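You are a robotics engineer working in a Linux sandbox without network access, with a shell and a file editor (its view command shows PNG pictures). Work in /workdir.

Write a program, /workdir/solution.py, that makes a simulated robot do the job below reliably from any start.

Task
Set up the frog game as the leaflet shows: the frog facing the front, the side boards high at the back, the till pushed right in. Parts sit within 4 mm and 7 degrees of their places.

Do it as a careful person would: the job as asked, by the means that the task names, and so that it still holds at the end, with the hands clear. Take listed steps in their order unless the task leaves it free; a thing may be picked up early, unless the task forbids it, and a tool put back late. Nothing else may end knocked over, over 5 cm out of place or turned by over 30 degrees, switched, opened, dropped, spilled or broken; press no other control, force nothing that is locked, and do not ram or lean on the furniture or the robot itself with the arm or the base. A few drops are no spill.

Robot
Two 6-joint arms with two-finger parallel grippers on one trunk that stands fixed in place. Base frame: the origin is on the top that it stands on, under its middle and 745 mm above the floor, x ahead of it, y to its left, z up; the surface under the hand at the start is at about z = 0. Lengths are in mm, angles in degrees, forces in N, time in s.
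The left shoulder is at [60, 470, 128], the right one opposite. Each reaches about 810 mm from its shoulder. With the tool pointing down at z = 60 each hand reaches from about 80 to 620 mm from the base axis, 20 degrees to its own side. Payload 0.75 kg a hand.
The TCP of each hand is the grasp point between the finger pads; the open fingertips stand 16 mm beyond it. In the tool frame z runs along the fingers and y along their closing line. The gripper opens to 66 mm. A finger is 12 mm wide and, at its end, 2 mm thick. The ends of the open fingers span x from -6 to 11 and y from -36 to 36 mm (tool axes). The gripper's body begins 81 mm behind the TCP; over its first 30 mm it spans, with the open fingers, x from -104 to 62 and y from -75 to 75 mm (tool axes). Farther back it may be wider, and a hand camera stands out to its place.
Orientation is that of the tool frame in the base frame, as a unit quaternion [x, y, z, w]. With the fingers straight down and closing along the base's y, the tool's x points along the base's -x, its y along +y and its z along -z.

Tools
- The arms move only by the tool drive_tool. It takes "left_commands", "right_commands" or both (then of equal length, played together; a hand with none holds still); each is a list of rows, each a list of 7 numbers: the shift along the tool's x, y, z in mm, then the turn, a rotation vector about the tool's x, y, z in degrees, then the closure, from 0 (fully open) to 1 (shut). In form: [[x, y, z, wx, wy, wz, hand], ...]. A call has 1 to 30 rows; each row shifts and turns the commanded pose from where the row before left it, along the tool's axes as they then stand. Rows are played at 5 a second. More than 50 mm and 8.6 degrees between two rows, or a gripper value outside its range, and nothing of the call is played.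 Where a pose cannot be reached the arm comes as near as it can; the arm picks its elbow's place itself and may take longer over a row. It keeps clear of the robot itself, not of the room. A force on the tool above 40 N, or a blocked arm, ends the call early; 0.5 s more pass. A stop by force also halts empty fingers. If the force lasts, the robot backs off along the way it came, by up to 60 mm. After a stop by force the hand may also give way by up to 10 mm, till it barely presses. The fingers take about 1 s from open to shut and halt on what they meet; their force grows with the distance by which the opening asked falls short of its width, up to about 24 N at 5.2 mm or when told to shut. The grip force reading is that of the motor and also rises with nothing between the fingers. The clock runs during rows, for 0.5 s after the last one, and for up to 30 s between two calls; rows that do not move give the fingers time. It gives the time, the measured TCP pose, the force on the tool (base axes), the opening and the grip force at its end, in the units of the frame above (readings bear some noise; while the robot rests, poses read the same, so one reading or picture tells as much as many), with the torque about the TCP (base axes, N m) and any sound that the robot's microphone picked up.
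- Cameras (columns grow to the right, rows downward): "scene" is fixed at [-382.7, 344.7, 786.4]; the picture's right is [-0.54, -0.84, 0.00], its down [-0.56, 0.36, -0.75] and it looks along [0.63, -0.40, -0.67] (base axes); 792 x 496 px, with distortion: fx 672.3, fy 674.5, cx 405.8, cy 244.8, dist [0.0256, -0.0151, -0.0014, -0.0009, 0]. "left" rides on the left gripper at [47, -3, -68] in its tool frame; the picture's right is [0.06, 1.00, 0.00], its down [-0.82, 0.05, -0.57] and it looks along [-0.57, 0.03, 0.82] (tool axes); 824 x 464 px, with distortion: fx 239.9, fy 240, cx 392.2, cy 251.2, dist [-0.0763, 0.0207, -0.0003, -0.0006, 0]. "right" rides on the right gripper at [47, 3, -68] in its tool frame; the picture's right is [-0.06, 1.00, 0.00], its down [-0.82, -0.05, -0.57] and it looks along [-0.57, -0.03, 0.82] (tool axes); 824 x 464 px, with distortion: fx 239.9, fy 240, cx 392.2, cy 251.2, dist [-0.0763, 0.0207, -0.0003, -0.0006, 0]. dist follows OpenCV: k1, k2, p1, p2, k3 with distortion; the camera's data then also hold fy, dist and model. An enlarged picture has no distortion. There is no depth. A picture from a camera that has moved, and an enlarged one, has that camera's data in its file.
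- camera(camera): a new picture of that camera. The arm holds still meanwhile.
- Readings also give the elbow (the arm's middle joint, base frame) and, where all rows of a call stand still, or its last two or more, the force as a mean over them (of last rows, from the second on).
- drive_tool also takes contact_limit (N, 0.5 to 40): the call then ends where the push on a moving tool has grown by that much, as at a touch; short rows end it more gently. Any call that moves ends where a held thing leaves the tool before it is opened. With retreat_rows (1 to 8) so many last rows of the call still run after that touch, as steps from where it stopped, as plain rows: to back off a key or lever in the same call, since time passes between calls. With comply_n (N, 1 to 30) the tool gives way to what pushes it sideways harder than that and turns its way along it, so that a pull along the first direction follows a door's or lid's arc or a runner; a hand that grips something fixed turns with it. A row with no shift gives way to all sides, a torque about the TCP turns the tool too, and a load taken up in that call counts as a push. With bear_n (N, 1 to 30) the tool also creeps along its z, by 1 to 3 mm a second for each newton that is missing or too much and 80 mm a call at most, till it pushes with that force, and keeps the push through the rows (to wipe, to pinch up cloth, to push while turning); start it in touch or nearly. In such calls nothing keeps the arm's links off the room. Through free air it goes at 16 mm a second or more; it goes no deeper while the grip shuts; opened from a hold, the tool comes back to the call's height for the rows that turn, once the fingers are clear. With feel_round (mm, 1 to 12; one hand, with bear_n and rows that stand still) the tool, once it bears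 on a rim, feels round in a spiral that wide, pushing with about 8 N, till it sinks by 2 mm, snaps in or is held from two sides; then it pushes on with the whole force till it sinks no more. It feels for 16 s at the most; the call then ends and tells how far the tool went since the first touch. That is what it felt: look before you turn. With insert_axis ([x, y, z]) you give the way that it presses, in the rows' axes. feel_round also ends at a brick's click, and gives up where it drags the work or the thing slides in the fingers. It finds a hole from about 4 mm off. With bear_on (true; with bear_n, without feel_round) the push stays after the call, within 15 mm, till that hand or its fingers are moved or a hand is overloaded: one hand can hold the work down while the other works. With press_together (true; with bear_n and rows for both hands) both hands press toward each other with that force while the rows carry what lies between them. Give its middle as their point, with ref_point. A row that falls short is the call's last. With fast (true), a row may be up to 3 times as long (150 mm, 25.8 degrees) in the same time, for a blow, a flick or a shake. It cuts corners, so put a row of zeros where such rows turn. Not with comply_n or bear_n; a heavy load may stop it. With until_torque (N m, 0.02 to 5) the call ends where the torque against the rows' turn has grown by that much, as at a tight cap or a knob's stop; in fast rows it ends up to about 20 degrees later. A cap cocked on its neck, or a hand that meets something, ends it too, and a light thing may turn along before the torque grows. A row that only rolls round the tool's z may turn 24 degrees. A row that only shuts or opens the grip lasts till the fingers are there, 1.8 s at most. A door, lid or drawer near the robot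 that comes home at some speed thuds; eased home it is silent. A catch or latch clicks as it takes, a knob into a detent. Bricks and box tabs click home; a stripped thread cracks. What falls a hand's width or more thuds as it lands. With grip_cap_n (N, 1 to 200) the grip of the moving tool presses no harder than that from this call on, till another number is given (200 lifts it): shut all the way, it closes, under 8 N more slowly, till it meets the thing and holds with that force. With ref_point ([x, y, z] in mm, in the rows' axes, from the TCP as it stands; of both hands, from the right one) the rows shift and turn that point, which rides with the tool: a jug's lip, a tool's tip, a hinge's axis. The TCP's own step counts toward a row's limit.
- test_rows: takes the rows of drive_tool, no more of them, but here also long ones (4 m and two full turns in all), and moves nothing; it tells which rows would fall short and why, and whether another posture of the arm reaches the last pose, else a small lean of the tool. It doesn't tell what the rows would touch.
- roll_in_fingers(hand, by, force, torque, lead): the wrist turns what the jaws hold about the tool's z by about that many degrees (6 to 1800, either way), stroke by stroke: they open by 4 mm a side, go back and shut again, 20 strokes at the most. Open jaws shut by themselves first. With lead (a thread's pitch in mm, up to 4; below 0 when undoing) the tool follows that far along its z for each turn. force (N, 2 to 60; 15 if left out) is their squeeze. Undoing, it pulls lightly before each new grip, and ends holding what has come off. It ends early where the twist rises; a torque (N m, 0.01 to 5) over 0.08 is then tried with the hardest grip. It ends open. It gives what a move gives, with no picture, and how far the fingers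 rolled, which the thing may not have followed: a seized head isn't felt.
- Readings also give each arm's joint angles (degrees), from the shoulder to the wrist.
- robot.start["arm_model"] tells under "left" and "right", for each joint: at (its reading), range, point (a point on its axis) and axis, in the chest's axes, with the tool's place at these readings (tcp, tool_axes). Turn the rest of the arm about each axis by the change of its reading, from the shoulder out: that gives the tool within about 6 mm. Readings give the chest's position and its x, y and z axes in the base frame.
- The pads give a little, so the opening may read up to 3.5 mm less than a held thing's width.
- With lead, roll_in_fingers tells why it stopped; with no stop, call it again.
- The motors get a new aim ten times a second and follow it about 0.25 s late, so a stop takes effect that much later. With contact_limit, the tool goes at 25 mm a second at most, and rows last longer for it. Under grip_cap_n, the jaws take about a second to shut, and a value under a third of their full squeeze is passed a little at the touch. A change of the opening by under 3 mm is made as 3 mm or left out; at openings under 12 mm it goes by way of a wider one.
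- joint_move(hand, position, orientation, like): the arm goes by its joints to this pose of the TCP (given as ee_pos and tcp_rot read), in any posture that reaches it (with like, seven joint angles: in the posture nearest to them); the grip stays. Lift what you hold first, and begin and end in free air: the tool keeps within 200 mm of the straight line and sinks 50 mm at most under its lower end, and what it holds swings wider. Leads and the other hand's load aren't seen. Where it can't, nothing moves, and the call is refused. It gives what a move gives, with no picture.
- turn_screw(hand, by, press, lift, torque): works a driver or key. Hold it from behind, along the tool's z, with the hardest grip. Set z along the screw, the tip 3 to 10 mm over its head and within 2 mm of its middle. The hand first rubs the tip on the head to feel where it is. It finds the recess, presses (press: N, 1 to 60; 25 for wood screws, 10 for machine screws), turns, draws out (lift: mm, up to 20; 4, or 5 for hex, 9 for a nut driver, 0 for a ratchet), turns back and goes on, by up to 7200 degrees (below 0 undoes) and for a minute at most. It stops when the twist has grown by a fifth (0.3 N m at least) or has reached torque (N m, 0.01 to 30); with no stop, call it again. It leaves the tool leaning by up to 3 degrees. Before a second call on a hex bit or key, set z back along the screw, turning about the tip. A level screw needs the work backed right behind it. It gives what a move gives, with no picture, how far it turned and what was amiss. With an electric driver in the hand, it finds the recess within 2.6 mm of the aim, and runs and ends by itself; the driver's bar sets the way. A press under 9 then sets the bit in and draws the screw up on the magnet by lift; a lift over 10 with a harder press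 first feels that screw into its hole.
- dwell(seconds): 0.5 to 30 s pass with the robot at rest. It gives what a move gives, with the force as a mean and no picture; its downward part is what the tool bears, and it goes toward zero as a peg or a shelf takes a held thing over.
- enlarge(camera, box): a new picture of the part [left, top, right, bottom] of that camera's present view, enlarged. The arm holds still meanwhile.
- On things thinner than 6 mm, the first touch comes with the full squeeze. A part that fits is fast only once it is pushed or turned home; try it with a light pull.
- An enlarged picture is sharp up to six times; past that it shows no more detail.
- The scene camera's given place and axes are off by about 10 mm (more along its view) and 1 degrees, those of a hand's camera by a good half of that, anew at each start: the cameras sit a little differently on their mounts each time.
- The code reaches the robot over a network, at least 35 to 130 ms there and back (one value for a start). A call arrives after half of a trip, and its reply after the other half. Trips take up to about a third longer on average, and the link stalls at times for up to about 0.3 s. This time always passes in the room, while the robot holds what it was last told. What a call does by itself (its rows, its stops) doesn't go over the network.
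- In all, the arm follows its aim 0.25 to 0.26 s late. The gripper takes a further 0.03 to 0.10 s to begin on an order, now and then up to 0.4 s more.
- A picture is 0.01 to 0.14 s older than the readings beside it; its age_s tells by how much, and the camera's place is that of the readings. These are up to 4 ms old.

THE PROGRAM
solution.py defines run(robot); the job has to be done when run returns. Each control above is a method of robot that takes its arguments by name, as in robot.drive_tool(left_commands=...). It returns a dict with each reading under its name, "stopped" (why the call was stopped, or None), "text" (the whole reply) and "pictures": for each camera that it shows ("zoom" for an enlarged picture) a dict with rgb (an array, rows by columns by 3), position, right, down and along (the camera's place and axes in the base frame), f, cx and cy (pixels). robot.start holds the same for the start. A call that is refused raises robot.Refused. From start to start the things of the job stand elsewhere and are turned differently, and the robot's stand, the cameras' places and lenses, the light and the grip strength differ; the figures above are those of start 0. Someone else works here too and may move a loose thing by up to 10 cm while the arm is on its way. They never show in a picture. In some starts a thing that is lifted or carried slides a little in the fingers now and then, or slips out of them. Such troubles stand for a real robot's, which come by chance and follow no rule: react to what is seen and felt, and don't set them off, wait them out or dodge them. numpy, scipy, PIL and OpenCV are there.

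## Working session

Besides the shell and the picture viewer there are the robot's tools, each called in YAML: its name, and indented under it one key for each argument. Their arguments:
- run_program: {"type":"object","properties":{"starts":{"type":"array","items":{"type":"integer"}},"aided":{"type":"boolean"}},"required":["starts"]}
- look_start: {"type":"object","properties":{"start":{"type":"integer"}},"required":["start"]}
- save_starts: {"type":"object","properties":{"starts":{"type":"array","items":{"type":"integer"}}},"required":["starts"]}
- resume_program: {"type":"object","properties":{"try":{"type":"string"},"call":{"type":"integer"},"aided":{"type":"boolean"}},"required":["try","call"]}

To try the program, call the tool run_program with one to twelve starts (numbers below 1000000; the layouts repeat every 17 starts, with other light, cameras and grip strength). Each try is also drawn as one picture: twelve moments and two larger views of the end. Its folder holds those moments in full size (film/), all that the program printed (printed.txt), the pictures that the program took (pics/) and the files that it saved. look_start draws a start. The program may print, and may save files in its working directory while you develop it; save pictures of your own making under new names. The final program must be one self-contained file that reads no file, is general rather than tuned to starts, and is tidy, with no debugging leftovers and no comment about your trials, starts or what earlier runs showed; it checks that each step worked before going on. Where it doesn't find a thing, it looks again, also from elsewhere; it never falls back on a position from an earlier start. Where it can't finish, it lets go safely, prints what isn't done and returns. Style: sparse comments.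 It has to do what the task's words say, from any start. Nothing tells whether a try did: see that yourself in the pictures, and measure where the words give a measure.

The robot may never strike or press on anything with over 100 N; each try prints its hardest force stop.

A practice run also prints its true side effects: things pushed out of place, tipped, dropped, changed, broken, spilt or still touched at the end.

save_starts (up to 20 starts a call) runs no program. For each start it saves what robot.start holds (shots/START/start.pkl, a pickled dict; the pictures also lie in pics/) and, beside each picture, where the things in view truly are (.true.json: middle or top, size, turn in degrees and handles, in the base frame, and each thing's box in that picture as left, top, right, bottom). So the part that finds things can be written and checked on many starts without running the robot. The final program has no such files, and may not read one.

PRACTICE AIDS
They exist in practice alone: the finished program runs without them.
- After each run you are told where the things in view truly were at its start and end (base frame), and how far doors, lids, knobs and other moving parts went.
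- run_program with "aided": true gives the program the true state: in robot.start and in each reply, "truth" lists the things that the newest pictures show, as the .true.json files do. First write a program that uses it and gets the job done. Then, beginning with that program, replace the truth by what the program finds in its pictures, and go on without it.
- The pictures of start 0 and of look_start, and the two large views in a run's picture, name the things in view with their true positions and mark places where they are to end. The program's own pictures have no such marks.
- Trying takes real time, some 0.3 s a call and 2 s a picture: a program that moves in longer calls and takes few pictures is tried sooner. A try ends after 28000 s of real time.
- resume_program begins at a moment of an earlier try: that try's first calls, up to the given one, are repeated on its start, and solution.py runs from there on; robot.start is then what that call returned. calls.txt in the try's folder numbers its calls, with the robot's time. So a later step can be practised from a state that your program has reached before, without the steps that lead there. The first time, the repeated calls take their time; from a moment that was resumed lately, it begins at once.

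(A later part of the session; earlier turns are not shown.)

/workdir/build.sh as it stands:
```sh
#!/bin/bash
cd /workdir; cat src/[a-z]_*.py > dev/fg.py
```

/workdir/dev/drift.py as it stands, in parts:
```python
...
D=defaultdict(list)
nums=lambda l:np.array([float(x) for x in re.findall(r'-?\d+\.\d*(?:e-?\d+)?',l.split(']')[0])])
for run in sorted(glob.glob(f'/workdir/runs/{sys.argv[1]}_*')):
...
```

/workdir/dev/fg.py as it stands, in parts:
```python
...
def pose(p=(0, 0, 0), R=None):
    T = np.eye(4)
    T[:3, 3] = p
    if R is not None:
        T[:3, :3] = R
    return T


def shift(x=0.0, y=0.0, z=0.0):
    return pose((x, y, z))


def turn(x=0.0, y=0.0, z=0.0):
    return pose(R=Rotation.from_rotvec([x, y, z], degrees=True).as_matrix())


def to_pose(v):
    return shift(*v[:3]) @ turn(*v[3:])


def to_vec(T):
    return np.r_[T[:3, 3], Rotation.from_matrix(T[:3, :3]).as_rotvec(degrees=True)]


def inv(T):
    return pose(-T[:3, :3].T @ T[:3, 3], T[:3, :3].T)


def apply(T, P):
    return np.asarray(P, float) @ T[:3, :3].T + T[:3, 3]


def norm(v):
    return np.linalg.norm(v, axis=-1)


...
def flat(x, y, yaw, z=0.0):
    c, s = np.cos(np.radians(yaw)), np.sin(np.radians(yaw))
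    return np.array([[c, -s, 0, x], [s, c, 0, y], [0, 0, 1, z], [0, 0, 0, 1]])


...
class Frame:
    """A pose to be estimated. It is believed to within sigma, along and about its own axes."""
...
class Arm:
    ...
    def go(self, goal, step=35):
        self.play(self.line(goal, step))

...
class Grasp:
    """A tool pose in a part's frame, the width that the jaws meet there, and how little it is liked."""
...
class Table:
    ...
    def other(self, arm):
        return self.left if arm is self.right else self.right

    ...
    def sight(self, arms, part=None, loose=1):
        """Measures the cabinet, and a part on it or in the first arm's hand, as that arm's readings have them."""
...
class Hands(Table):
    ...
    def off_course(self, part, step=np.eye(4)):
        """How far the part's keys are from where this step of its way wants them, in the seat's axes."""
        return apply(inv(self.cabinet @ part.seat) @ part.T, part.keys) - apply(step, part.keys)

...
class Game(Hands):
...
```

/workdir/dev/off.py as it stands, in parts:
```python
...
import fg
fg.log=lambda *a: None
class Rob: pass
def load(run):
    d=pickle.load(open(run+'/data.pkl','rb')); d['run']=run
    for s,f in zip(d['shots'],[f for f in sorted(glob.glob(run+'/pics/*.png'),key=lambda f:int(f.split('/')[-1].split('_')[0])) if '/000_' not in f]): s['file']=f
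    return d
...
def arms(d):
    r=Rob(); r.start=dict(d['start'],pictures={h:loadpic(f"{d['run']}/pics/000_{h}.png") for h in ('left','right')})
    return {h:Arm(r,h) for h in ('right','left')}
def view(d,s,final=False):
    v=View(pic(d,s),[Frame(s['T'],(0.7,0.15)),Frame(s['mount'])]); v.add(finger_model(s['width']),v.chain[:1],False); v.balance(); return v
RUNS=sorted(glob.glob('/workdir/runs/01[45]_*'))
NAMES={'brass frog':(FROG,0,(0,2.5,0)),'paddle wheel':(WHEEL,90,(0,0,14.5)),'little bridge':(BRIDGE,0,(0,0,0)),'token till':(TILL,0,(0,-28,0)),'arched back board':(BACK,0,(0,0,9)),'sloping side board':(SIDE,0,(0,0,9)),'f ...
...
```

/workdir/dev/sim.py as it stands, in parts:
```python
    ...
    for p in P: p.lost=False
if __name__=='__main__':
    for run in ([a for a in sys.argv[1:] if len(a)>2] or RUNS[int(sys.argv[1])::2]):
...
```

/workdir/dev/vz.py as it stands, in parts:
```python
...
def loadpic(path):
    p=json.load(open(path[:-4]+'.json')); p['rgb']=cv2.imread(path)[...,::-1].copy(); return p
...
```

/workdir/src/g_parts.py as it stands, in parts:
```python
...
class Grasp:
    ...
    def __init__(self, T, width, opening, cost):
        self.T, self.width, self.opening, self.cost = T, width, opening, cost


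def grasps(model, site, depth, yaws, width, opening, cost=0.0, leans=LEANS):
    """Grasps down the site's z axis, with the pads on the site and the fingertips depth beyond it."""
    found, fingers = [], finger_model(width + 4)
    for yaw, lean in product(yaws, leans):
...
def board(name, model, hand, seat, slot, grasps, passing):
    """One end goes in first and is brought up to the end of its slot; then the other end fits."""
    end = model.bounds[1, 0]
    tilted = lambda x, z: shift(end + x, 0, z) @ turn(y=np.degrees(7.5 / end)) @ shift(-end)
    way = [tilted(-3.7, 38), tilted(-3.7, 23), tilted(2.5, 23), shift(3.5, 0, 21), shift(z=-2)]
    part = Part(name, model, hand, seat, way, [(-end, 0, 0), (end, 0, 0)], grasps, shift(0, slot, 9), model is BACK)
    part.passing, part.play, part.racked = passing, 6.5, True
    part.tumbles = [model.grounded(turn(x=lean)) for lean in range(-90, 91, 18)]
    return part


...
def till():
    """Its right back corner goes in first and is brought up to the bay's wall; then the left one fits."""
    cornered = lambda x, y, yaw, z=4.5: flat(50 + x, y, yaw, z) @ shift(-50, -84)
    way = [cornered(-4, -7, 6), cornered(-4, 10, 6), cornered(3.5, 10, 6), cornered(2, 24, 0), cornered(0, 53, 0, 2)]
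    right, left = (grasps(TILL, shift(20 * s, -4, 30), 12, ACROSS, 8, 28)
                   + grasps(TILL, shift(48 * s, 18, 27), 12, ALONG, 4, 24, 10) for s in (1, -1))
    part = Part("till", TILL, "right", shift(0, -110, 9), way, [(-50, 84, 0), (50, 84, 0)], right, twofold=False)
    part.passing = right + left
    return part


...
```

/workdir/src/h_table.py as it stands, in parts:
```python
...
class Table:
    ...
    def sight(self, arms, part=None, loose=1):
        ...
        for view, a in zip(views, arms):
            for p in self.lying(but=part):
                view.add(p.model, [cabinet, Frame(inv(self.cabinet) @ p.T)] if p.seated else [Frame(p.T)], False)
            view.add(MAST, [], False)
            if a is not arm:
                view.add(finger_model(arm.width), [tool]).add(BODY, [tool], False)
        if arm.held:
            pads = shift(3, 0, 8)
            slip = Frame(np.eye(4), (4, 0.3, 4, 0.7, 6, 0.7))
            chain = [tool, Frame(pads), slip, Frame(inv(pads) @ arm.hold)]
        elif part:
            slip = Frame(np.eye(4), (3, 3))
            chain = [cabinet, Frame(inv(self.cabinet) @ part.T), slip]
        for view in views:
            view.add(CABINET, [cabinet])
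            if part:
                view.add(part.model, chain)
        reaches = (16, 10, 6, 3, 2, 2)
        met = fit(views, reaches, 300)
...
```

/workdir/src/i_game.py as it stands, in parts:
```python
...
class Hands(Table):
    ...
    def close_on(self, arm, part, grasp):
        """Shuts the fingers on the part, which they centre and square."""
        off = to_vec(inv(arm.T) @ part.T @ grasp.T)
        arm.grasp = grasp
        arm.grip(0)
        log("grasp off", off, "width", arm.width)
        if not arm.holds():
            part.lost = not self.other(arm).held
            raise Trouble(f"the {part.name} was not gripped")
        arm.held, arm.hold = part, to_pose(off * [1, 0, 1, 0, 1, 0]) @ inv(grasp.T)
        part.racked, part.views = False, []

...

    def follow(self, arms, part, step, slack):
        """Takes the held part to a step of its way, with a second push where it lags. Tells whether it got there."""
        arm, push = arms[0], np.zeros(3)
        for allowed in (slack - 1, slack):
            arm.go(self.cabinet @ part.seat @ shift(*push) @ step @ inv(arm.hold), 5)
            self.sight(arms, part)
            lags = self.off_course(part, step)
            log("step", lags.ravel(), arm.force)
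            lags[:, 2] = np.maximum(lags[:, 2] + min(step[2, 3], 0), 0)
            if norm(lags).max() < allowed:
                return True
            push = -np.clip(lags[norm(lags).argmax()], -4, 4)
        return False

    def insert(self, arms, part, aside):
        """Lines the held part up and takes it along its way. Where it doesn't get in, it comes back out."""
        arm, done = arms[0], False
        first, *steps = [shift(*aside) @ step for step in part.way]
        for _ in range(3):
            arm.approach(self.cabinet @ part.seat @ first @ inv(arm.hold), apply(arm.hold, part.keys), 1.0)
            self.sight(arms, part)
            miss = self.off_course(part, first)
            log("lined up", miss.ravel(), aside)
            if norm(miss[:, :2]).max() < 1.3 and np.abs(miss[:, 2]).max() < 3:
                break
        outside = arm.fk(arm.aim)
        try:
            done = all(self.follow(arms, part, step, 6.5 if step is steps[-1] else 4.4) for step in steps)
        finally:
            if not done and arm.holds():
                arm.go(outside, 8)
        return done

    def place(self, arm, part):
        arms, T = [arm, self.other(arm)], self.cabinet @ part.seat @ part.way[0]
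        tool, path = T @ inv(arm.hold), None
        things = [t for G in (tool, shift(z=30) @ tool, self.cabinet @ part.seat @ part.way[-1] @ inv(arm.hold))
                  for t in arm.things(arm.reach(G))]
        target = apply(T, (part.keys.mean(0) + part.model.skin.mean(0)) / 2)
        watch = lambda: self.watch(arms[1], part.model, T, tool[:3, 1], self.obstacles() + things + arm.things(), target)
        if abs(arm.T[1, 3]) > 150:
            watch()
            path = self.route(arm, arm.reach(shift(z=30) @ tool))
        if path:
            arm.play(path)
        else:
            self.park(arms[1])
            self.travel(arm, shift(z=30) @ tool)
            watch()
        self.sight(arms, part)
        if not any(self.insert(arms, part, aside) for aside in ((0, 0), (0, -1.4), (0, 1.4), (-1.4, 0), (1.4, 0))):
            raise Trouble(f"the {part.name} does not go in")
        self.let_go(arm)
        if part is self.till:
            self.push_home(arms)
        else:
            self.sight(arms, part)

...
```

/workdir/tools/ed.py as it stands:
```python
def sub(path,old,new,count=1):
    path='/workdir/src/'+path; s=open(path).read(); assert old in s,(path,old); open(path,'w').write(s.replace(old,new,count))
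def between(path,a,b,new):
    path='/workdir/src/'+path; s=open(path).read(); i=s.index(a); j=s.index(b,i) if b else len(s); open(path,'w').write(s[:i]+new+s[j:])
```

```bash
cd /workdir/runs; for s in 514 529; do echo "## $s"; awk '/===== right s/{f=1} /===== left s/{f=0} f' 024_start$s/log.txt | grep "^lined\|^step\|^sits\|TROUBLE" | sed 's/  */ /g; s/step //; s/\] \[.*//' | tr '\n' '|'; echo; done; grep -B6 -A3 "^STOP" 024_start533/log.txt | cut -c1-400 | sed 's/  */ /g'
```

```text
## 514
lined up [-0.91 0.29 0.66 -0.98 -1.09 -0.14] (0, 0)|lined up [-0.08 -0.37 -0.2 -0.11 -0.15 -0.53] (0, 0)|[ 0.24 1.21 -0.42 0.19 -0.25 -0.95|[-3.12 -0.72 -1.82 -3.29 -3.52 -3.33|[-2.77 5.92 0.88 -3.23 -1.72 -2.13|lined up [-0.54 -1.28 1.18 -1.12 3.31 -3.93] (0, -1.4)|lined up [-0.63 -3. -0.46 -0.5 0.81 1.6 ] (0, -1.4)|lined up [-0.29 -2.14 -1.18 -0.31 -3.12 -1.43] (0, -1.4)|[ 4.26 1.55 -4.65 4.87 0.14 6.39|[ 4.35 2.54 -5.76 4.99 2.22 6.96|lined up [-0.56 -0.69 -1.55 -0.41 -0.18 0.39] (0, 1.4)|[ 2.19 0.92 -5.8 2.83 0.26 6.97|[ 2.38 1.62 -5.78 3.02 0.72 7.01|lined up [-0.8 -0.08 -1.08 -0.7 0.49 0.18] (-1.4, 0)|[ 3.43 0.24 -5.97 4.07 0.17 6.81|[ 3.35 0.87 -5.53 3.98 0.9 7.01|lined up [ 1.52 -0.52 -1.5 1.71 0.24 0.89] (1.4, 0)|lined up [ 1.1 0.91 -8.09 1.41 0.93 -3.95] (1.4, 0)|lined up [ 0.07 -1.39 -0.65 0.1 -1.21 -0.31] (1.4, 0)|[ 0.39 -0.63 0.66 0.41 -2.21 0.94|[-4.17 -0.24 -0.32 -4.16 -0.76 -0.24|[-4.16 1.03 0.08 -4.26 -0.33 -0.92|[-4.39 -0.39 1.63 -4.39 -0.63 0.15|[-4.48 0.45 -1.15 -4.49 -0.07 -3.12|TROUBLE the right side board does not go in|lined up [-0.4 -0.13 0.09 -0.48 0.27 -0.75] (0, 0)|[ 5.22 -0.72 -11.54 5.82 -0.03 7.87|[ 4.35 -0.29 -14.99 4.8 -0.6 8.38|lined up [-0.46 -0.33 -1.99 -0.33 -0.4 -0.45] (0, -1.4)|[ 1.29 -1.22 -5.11 1.59 -0.71 -1.17|[-2.88 1.54 2.77 -3.2 0.06 -0.45|[-3.35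 0.54 -2.27 -3.53 0.4 -4.16|[-3.39 0.69 1.58 -3.44 -0.21 -2.72|[-3.2 0.94 -0.47 -3.21 0.54 -2.43|[ 1.85 1.52 -1.79 1.79 1.14 2.47|sits right side board [-0.04 2. -4.22 0.32 1.91 1.42]|
## 529
lined up [-0.42 -2.19 -2.53 -0.46 -5.31 -2.66] (0, 0)|lined up [-0.06 0.49 -0.93 0.03 0.15 0.19] (0, 0)|[ 2.83 1.77 -3.31 3.41 1.08 6.57|[ 2.13 0.66 -6.67 2.78 1.02 6.63|lined up [ 0.38 -0.43 -1.34 0.54 0.26 0.69] (0, -1.4)|[ 3.48 2.61 -3.64 4.07 1.37 7.05|[ 2.34 -0.34 -11.88 2.95 0.41 6.92|lined up [ 0.38 -0.44 -1.42 0.49 -1.15 -0.13] (0, 1.4)|[ 2.74 0.91 -6.13 3.39 0.29 7.32|[ 2.65 1.23 -6.08 3.3 0.88 7.61|lined up [ 1.04 -0.75 -0.78 1.13 -0.27 0.37] (-1.4, 0)|[-0.1 2.49 -4.27 0.52 0.52 7.63|[-0.13 2.72 -5.58 0.51 1.86 8. |lined up [-0.81 -2.38 -0.57 -0.83 0.9 -0.49] (1.4, 0)|lined up [ 1.3 0.15 -9.21 1.7 0.48 -3.64] (1.4, 0)|lined up [ 0.86 -0.7 -3.25 0.96 -1.18 -2.05] (1.4, 0)|[ 1.43 0.12 -0.86 1.59 -1.54 1.18|[-3.39 2.07 3.07 -3.61 -0.2 0.9 |[-3.53 1.31 2.12 -4.03 0.23 -2.75|[-4.36 -0.24 5.02 -4.5 -0.3 -1.74|[-4.54 0.33 0.96 -4.65 0.07 -5. |TROUBLE the right side board does not go in|lined up [-0.27 0.79 1.03 -0.29 1.19 0.73] (0, 0)|[ 1.4 -0.17 0.24 1.54 -1.65 1.96|[-2.21 0.6 2.25 -2.26 -0.91 1.77|[-2.99 2.31 11.68 -3.46 -0.89 -0.62|[-3.28 2.21 12.3 -4.27 -0.32 -5.99|lined up [-0.85 -2.43 -1.58 -0.94 1.01 -2.18] (0, -1.4)|lined up [ 0.64 -1.11 -0.17 0.66 -0.46 0.03] (0, -1.4)|[ 1.92 0.51 0.79 2.04 -0.76 2.32|[-2.1 0.11 1. -2.04 0.13 1.62|[-2.55 0.68 2.39 -2.55 0.4 0.94|[-2.63 1.14 -1.26 -2.64 0.79 -3.02|[-0.21 1. 3.35 -0.21 0.14 2.07|sits right side board [ 0.33 -0.15 1.11 0.68 -0.16 0.02]|
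===== paddle wheel
plan paddle wheel 9.89 right [ 0. -4.29 7.06] [-7.85 7.85 89.75] 58
 route left 25 [array([230., 340., 240.])]
 route right 25 [array([265., 23., 160.]), array([ 171., -340., 87.])]
refit paddle wheel 0.62 [-0.39 -0.51 -0.12 -0.01 -0. -0.2 ]
 [ 118 refit ] t 242.8
STOP 120 right the right arm was stopped: out of reach | t: 245.1 right hand out of reach, approached as far as the arm can: row 7 (row 7: the arm would meet the robot's body; short by 4.0 mm and 0.0 degrees) right joints allow a turn about the tool's z of: [120.0, -130.0]
TROUBLE the right arm was stopped: out of reach
 route right 25 [array([ 230., -340., 240.])]
===== paddle wheel
```

```bash
cd /workdir/dev; cat > resight.py <<'E'
"""replays the sights of one part's insertion: python resight.py 'right side board' runs..."""
import re
from off import *
nums=lambda l:np.array([float(x) for x in re.findall(r'-?\d+\.\d*(?:e-?\d+)?',l)])
def replay(run,name):
    d=load(run); shots={s['n']:s for s in d['shots']}
    r=Rob(); r.start=dict(d['start'],pictures={h:loadpic(f"{run}/pics/000_{h}.png") for h in ('left','right')})
    g=Game(r); k=[p.name for p in g.parts].index(name); part=g.parts[k]; A={'left':g.left,'right':g.right}
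    cur='';pair=[];out=[];arm=None;fresh=True
    for l in open(run+'/log.txt'):
        if l.startswith('====='): cur=l[6:].strip()
        if cur!=name: continue
        if l.startswith('plan'):
            v=nums(l); arm=A[l.split('[')[0].split()[-1]]; G=pose(v[1:4],(turn(y=180)@turn(*v[4:7]))[:3,:3]); arm.grasp=Grasp(G,float(l.split()[-1]),26,0); arm.hold=inv(G); arm.held=part; g.other(arm).held=None; fresh=True
        elif l.startswith('   [') and 'sight' in l: pair=(pair+[int(l.split()[1])])[-2:]
        elif l.startswith(('lined','step')):
            S=[shots[n] for n in pair]
            for s in S:
                a=A[s['hand']]; a.T,a.width=s['T'],s['width']; a.look=lambda s=s: view(d,s)
            if fresh:
                c=[t for s in S for t in s['truth'] if 'cabinet' in t['name']][0]; c1=[t for t in d['shots'][-1]['truth']+d['shots'][-2]['truth'] if 'cabinet' in t['name']][0]
                g.cabinet=flat(*(d['C'][:2,3]-c1['centre'][:2]+c['centre'][:2]),c['yaw'])
                for p in g.parts[:k]: p.T,p.seated,p.lost=g.cabinet@p.seat,True,False
                part.seat=min(part.seats,key=lambda s:norm(to_vec(inv(g.cabinet@s)@arm.T@arm.hold)[3:]))
            try:
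                for _ in range(1+fresh): g.sight([arm,g.other(arm)],part)
            except Trouble as t: out.append((l[:4],None,None)); continue
            fresh=False; out.append((l[:4],g.off_course(part),nums(l.split(']')[0]),to_vec(arm.hold@arm.grasp.T)))
    return out
if __name__=='__main__':
    for run in sys.argv[2:]:
        R=[r for r in replay('/workdir/runs/'+run,sys.argv[1]) if r[1] is not None]
        f=lambda r:f'{r[1][1,1]:.1f}({r[2][4]:.1f})'
        top=[r for r in R if r[0]=='step' and 28.5<r[1][1,2]<34]; ins=[r for r in R if r[0]=='step' and r[1][1,2]<26.5]
        print(run[-3:],'roll/yaw',np.mean([r[3][[1,3,5]] for r in R],0),'stuck',*map(f,top[:7]),'| in',*map(f,ins[:7]),flush=True)
E
python resight.py 'right side board' 023_start503 023_start506 024_start514 024_start529 024_start512 023_start501 023_start507
```

```text
Traceback (most recent call last):
  File "/workdir/dev/resight.py", line 32, in <module>
    R=[r for r in replay('/workdir/runs/'+run,sys.argv[1]) if r[1] is not None]
                  ~~~~~~^^^^^^^^^^^^^^^^^^^^^^^^^^^^^^^^^^
  File "/workdir/dev/resight.py", line 26, in replay
    for _ in range(1+fresh): g.sight([arm,g.other(arm)],part)
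                             ~~~~~~~^^^^^^^^^^^^^^^^^^^^^^^^^
  File "/workdir/dev/fg.py", line 1383, in sight
    show(view, "sight")
    ^^^^
NameError: name 'show' is not defined
```

```bash
cd /workdir/dev; sed -i 's/^fg.log=lambda \*a: None/fg.log=fg.show=lambda *a: None/' off.py; time python resight.py 'right side board' 023_start503 023_start506 024_start514 024_start529 024_start512 023_start501 023_start507
```

```text
503 roll/yaw [-0.68  4.54 -1.44] stuck 1.2(-0.1) 1.4(1.1) 1.6(1.3) 0.8(0.7) 1.4(1.3) 1.0(1.0) 1.2(1.4) | in -4.7(-4.4) -4.5(-4.2) -3.2(-3.1) -2.8(-2.8) -1.9(-2.0)
506 roll/yaw [-0.13  1.38 -0.22] stuck 1.5(-0.3) 2.0(0.2) 3.1(0.9) 3.1(0.7) 2.4(0.8) 3.1(0.7) 0.9(-0.1) | in -0.8(-2.4) -0.2(-2.3) -0.3(-1.3) -0.4(-2.7) -0.3(-0.4) -0.8(-1.7) -0.3(-1.9)
514 roll/yaw [-0.2   2.76 -0.33] stuck -1.3(0.1) 0.9(2.2) 1.1(0.3) 1.8(0.7) 0.2(0.2) 0.9(0.9) -0.1(-0.0) | in -0.2(-0.2) -3.5(-3.5) -1.7(-1.7) -2.2(-2.2) -0.8(-0.8) -0.3(-0.3) -0.6(-0.6)
529 roll/yaw [-0.27  2.68 -0.36] stuck 1.0(1.1) 1.0(1.0) -0.0(1.4) -1.1(0.4) 1.7(0.3) 2.3(0.9) 0.5(0.5) | in -1.1(-1.5) 0.0(-0.2) 0.2(0.2) -0.2(-0.3) 0.1(0.1) -1.6(-1.6) -0.9(-0.9)
512 roll/yaw [-0.15  3.95 -1.03] stuck | in -3.8(-1.7) -3.0(-1.7) -3.5(-2.4) -2.5(-2.0) -2.3(-1.7)
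501 roll/yaw [0.06 0.3  0.27] stuck | in -0.2(-2.0) -0.1(-1.0) -0.1(-0.7) 0.8(0.1)
507 roll/yaw [ 0.19  1.28 -0.28] stuck | in -1.0(-1.1) -0.5(-0.6) -1.2(-1.4) -0.9(-1.0)
real	1m22.692s
user	2m24.963s
sys	0m1.073s
```

```bash
cd /workdir; cat > /tmp/e.py <<'E'
from ed import *
sub('h_table.py','''            slip = Frame(np.eye(4), (4, 0.3, 4, 0.7, 6, 0.7))
            chain = [tool, Frame(pads), slip, Frame(inv(pads) @ arm.hold)]
''','''            thin = arm.grasp.width < 10
            slip = Frame(np.eye(4), (4, 0.1, 4, 0.1, 6, 0.1) if thin else (4, 0.3, 4, 0.7, 6, 0.7))
            chain = [tool, Frame(pads), slip, Frame(inv(pads) @ (arm.grasp.squared(arm.hold) if thin else arm.hold))]
''')
sub('g_parts.py','''= T, width, opening, cost
''','''= T, width, opening, cost

    def squared(self, hold):
        """A part's pose in the tool's frame, once the pads have centred it and set it straight."""
        return to_pose(to_vec(hold @ self.T) * [1, 0, 1, 0, 1, 0]) @ inv(self.T)
''')
sub('i_game.py','''        """Shuts the fingers on the part, which they centre and square."""
        off = to_vec(inv(arm.T) @ part.T @ grasp.T)
        arm.grasp = grasp
''','''        arm.grasp, hold = grasp, inv(arm.T) @ part.T
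''')
sub('i_game.py','log("grasp off", off,','log("grasp off", to_vec(hold @ grasp.T),')
sub('i_game.py','part, to_pose(off * [1, 0, 1, 0, 1, 0]) @ inv(grasp.T)','part, grasp.squared(hold)')
E
PYTHONPATH=tools python /tmp/e.py; ./build.sh; cd dev; export OMP_NUM_THREADS=1 OPENBLAS_NUM_THREADS=1; python resight.py 'right side board' 023_start503 023_start506 024_start512 >/tmp/s0 &  python resight.py 'right side board' 024_start514 024_start529 023_start501 023_start507 > /tmp/s1; wait; cat /tmp/s0 /tmp/s1
```

```text
503 roll/yaw [0.1  0.08 0.09] stuck 4.9(-0.1) 6.5(1.1) 6.7(1.3) 6.4(0.7) 6.9(1.3) 6.7(1.0) 7.0(1.4) | in -0.0(-4.4) -0.0(-4.2) 2.9(-3.1) 3.2(-2.8) 4.1(-2.0)
506 roll/yaw [0.08 0.09 0.13] stuck 3.2(-0.3) 3.3(0.2) 4.4(0.9) 4.2(0.7) 4.2(0.8) 4.5(0.7) 3.3(-0.1) | in 0.4(-2.4) 2.2(-1.3) 1.7(-1.7) 0.9(-1.9) 1.6(-1.3) 2.4(-0.6)
512 roll/yaw [0.02 0.07 0.07] stuck | in 0.4(-1.7) 2.3(-1.7) 2.1(-2.4) 3.8(-2.0) 3.2(-1.7)
514 roll/yaw [0.05 0.06 0.1 ] stuck 4.1(0.1) 4.4(2.2) 5.7(0.3) 5.8(0.7) 4.5(0.2) 4.7(0.9) 3.3(-0.0) | in 0.2(-0.2) 0.8(-3.5) 0.7(-2.2) 2.4(-0.8) 3.5(-0.3) 2.9(-0.6) 4.2(-0.1)
529 roll/yaw [0.05 0.08 0.08] stuck 6.4(1.1) 6.1(1.0) 4.1(1.4) 2.7(0.4) 5.3(0.3) 5.5(0.9) 3.4(0.5) | in 0.8(-1.5) 2.6(-0.2) 3.7(0.2) 2.4(-0.3) 3.5(0.1) 0.9(-1.6) 1.4(-0.9)
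501 roll/yaw [0.18 0.14 0.15] stuck | in 0.1(-2.0) 0.3(-1.0) -0.0(-0.7) 0.9(0.1)
507 roll/yaw [0.16 0.16 0.1 ] stuck | in -0.3(-1.1) 0.7(-0.6) 0.6(-1.4) 1.9(-1.0)
```

```bash
cd /workdir/dev; export OMP_NUM_THREADS=1 OPENBLAS_NUM_THREADS=1; python resight.py 'back board' 024_start513 024_start515 024_start531 024_start523 024_start532 >/tmp/s0 &  python resight.py 'left side board' 024_start513 024_start531 024_start533 023_start502 024_start512 > /tmp/s1; wait; cat /tmp/s0; echo; cat /tmp/s1
```

```text
513 roll/yaw [ 0.    0.04 -0.  ] stuck -2.2(-0.8) -2.0(-0.8) | in -0.7(-0.3) -0.5(-0.6) -0.0(-0.2) 0.2(-1.4) 0.3(-1.4) 0.7(-1.7) 0.4(0.2)
515 roll/yaw [-0.01 -0.01 -0.01] stuck 1.9(0.6) 1.5(0.0) | in 0.4(0.1) 0.9(0.4) 1.0(0.5) -0.5(0.9) 0.1(1.5) -0.0(1.5) 0.1(0.2)
531 roll/yaw [0.09 0.01 0.09] stuck -1.9(-0.3) -0.7(-0.1) | in -0.5(-0.6) 0.4(0.2) 0.6(0.3) 1.1(-1.0) 1.5(-0.9) 1.6(-0.8) 0.8(0.3)
523 roll/yaw [ 0.03  0.05 -0.06] stuck 2.3(0.6) 2.0(0.5) | in 0.3(-0.0) 0.3(0.1) 0.3(-0.1) 0.7(-0.1) -0.6(0.7) -0.1(1.0) -0.3(0.9)
532 roll/yaw [-0.07 -0.05 -0.01] stuck 1.6(0.3) 1.8(0.3) | in -0.1(-0.1) 0.2(0.2) 0.2(0.1) 0.0(-0.1) -0.7(0.9) -0.5(0.9) -0.3(1.2)

513 roll/yaw [-0.02 -0.01 -0.12] stuck -2.8(-0.3) -2.9(-0.4) | in -0.4(0.9) -0.7(0.3) -0.9(0.4) -1.6(0.4) 0.0(-0.3) -0.4(-0.8) -0.6(-0.7)
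531 roll/yaw [ 0.01 -0.   -0.08] stuck -4.6(-2.0) -3.9(-1.5) | in 0.1(1.1) -0.9(0.6) -1.4(0.6) -2.5(0.7) -0.3(-0.9) -0.0(-0.6) -0.5(-0.8)
533 roll/yaw [-0.03 -0.01 -0.06] stuck -3.0(-1.3) -3.4(-1.6) | in -0.2(0.4) -0.6(0.5) -0.3(0.9) -1.1(0.3) 0.7(0.1) 0.1(-0.6) 0.6(0.3)
502 roll/yaw [-0.03 -0.07 -0.09] stuck | in 0.3(0.3) 0.1(0.2) -0.1(0.7) -0.6(-0.9) 0.0(0.1) -0.0(0.1) -0.1(0.2)
512 roll/yaw [-0.05 -0.03  0.03] stuck | in -0.2(-0.1) -0.3(-0.4) -0.5(-0.5) -0.8(-1.0)
```

```bash
cd /workdir; cat > /tmp/e.py <<'E'
from ed import *
between('i_game.py',"    def follow(self","    def insert(self",'''    def follow(self, arms, part, step, slack):
        """Takes the held part to a step of its way, with a second push if it lags a little. Tells whether it got there."""
        x, _, z = apply(step, part.keys[1]) - part.keys[1]
        arm, pressing, push = arms[0], (max(x, 0), 0, min(z, 0)), np.zeros(3)
        for allowed in (slack - 1, slack):
            arm.go(self.cabinet @ part.seat @ shift(*push) @ step @ inv(arm.hold), 5)
            self.sight(arms, part)
            lags = self.off_course(part, step) + pressing
            log("step", lags.ravel(), arm.force)
            lag = max(np.maximum(lags, (-np.inf, -np.inf, 0)), key=norm)
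            if not allowed < norm(lag) < 7.8:
                break
            push = -np.clip(lag, -3, 3)
        return norm(lag) < slack

''')
sub('i_game.py',"((0, 0), (0, -1.4), (0, 1.4), (-1.4, 0), (1.4, 0))","((0, 0), (0, 0), (0, -1), (0, 1), (-1, 0))")
sub('g_parts.py',"tilted(2.5, 23), shift(3.5, 0, 21)","tilted(2, 23), shift(3, 0, 21)")
sub('g_parts.py',"cornered(3.5, 10, 6), cornered(2, 24, 0)","cornered(2.3, 10, 6), cornered(1.7, 24, 0)")
E
PYTHONPATH=tools python /tmp/e.py; ./build.sh; grep -A22 "^TROUBLE the right side" runs/024_start514/log.txt | cut -c1-140 | sed 's/  */ /g'; awk '/===== right s/{f=1} f' runs/024_start514/log.txt | grep -A1 watch | head -8 | cut -c1-150
```

```text
TROUBLE the right side board does not go in
 route left 25 [array([230., 340., 240.])]
===== right side board
 watch left -83.89 0 -50
 route left 25 [array([170., -39., 224.])]
 route right 25 [array([ 211., -171., 192.])]
sight [(0.89, 102), (0.79, 403), (0.67, 45)] cab [ 0.98 -0.08 -0.09 0.08] slip [ 0.21 -0.74 0.07 0.16 0.87 -1.32]
 [ 555 sight ] t 853.9
 [ 557 sight ] t 853.9
 approach [-0.89 -1.41 -0.12 -0.88 -1.32 -0.06]
 approach [-0.29 -0.76 0.08 -0.27 0.27 0.14]
sight [(0.84, 100), (0.89, 468), (0.63, 43)] cab [0.67 0.27 0.17 0.14] slip [-0.4 -0.12 0.03 0.18 0.21 0. ]
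 [ 561 sight ] t 861.8
 [ 563 sight ] t 861.8
lined up [-0.4 -0.13 0.09 -0.48 0.27 -0.75] (0, 0)
sight [(0.86, 94), (0.91, 489), (0.91, 45)] cab [-0.51 0.01 -0.14 -0.05] slip [ 0.26 -0.1 0.62 -0.1 -6.04 -0.18]
 [ 566 sight ] t 866.5
 [ 568 sight ] t 866.5
step [ 5.22 -0.72 -11.54 5.82 -0.03 7.87] [0.1 1.9 5.3]
sight [(0.93, 90), (0.89, 492), (0.78, 45)] cab [ 0.03 -0.13 -0.04 -0.15] slip [ 0.71 0.15 -0.77 -0.26 -7.09 0.11]
 [ 571 sight ] t 872.3
 [ 573 sight ] t 872.3
step [ 4.35 -0.29 -14.99 4.8 -0.6 8.38] [-1.2 -5.3 0.9]
  watch right -87.86 -80 -50
  route right 25 [array([326., -78., 290.])]
--
  watch left -59.13 -20 -50
  route left 25 [array([217., -36., 224.])]
--
  watch left -83.89 0 -50
  route left 25 [array([170., -39., 224.])]
```

```bash
cd /workdir; ls; wc -l src/*.py; ls dev tools; cat solution.py
```

```text
build.sh
dev
pics
runs
shots
solution.py
src
start0
tools
   89 src/a_base.py
  119 src/b_solid.py
  137 src/c_models.py
  299 src/d_vision.py
  235 src/e_arm.py
  118 src/f_calibrate.py
  111 src/g_parts.py
  294 src/h_table.py
  434 src/i_game.py
 1836 total
dev:
__pycache__
bak
bal.py
bal2.py
drift.py
ex.py
fg.py
geo.py
kin.py
off.py
rec.py
resight.py
shim.py
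sim.py
summ.py
surv.py
survey.py
t.py
t_base.py
tries.py
tt.py
vz.py

tools:
ed.py
mont.py
shots.py
strip.py
import sys; sys.path.insert(0,'/workdir/dev')
from rec import main as run
```

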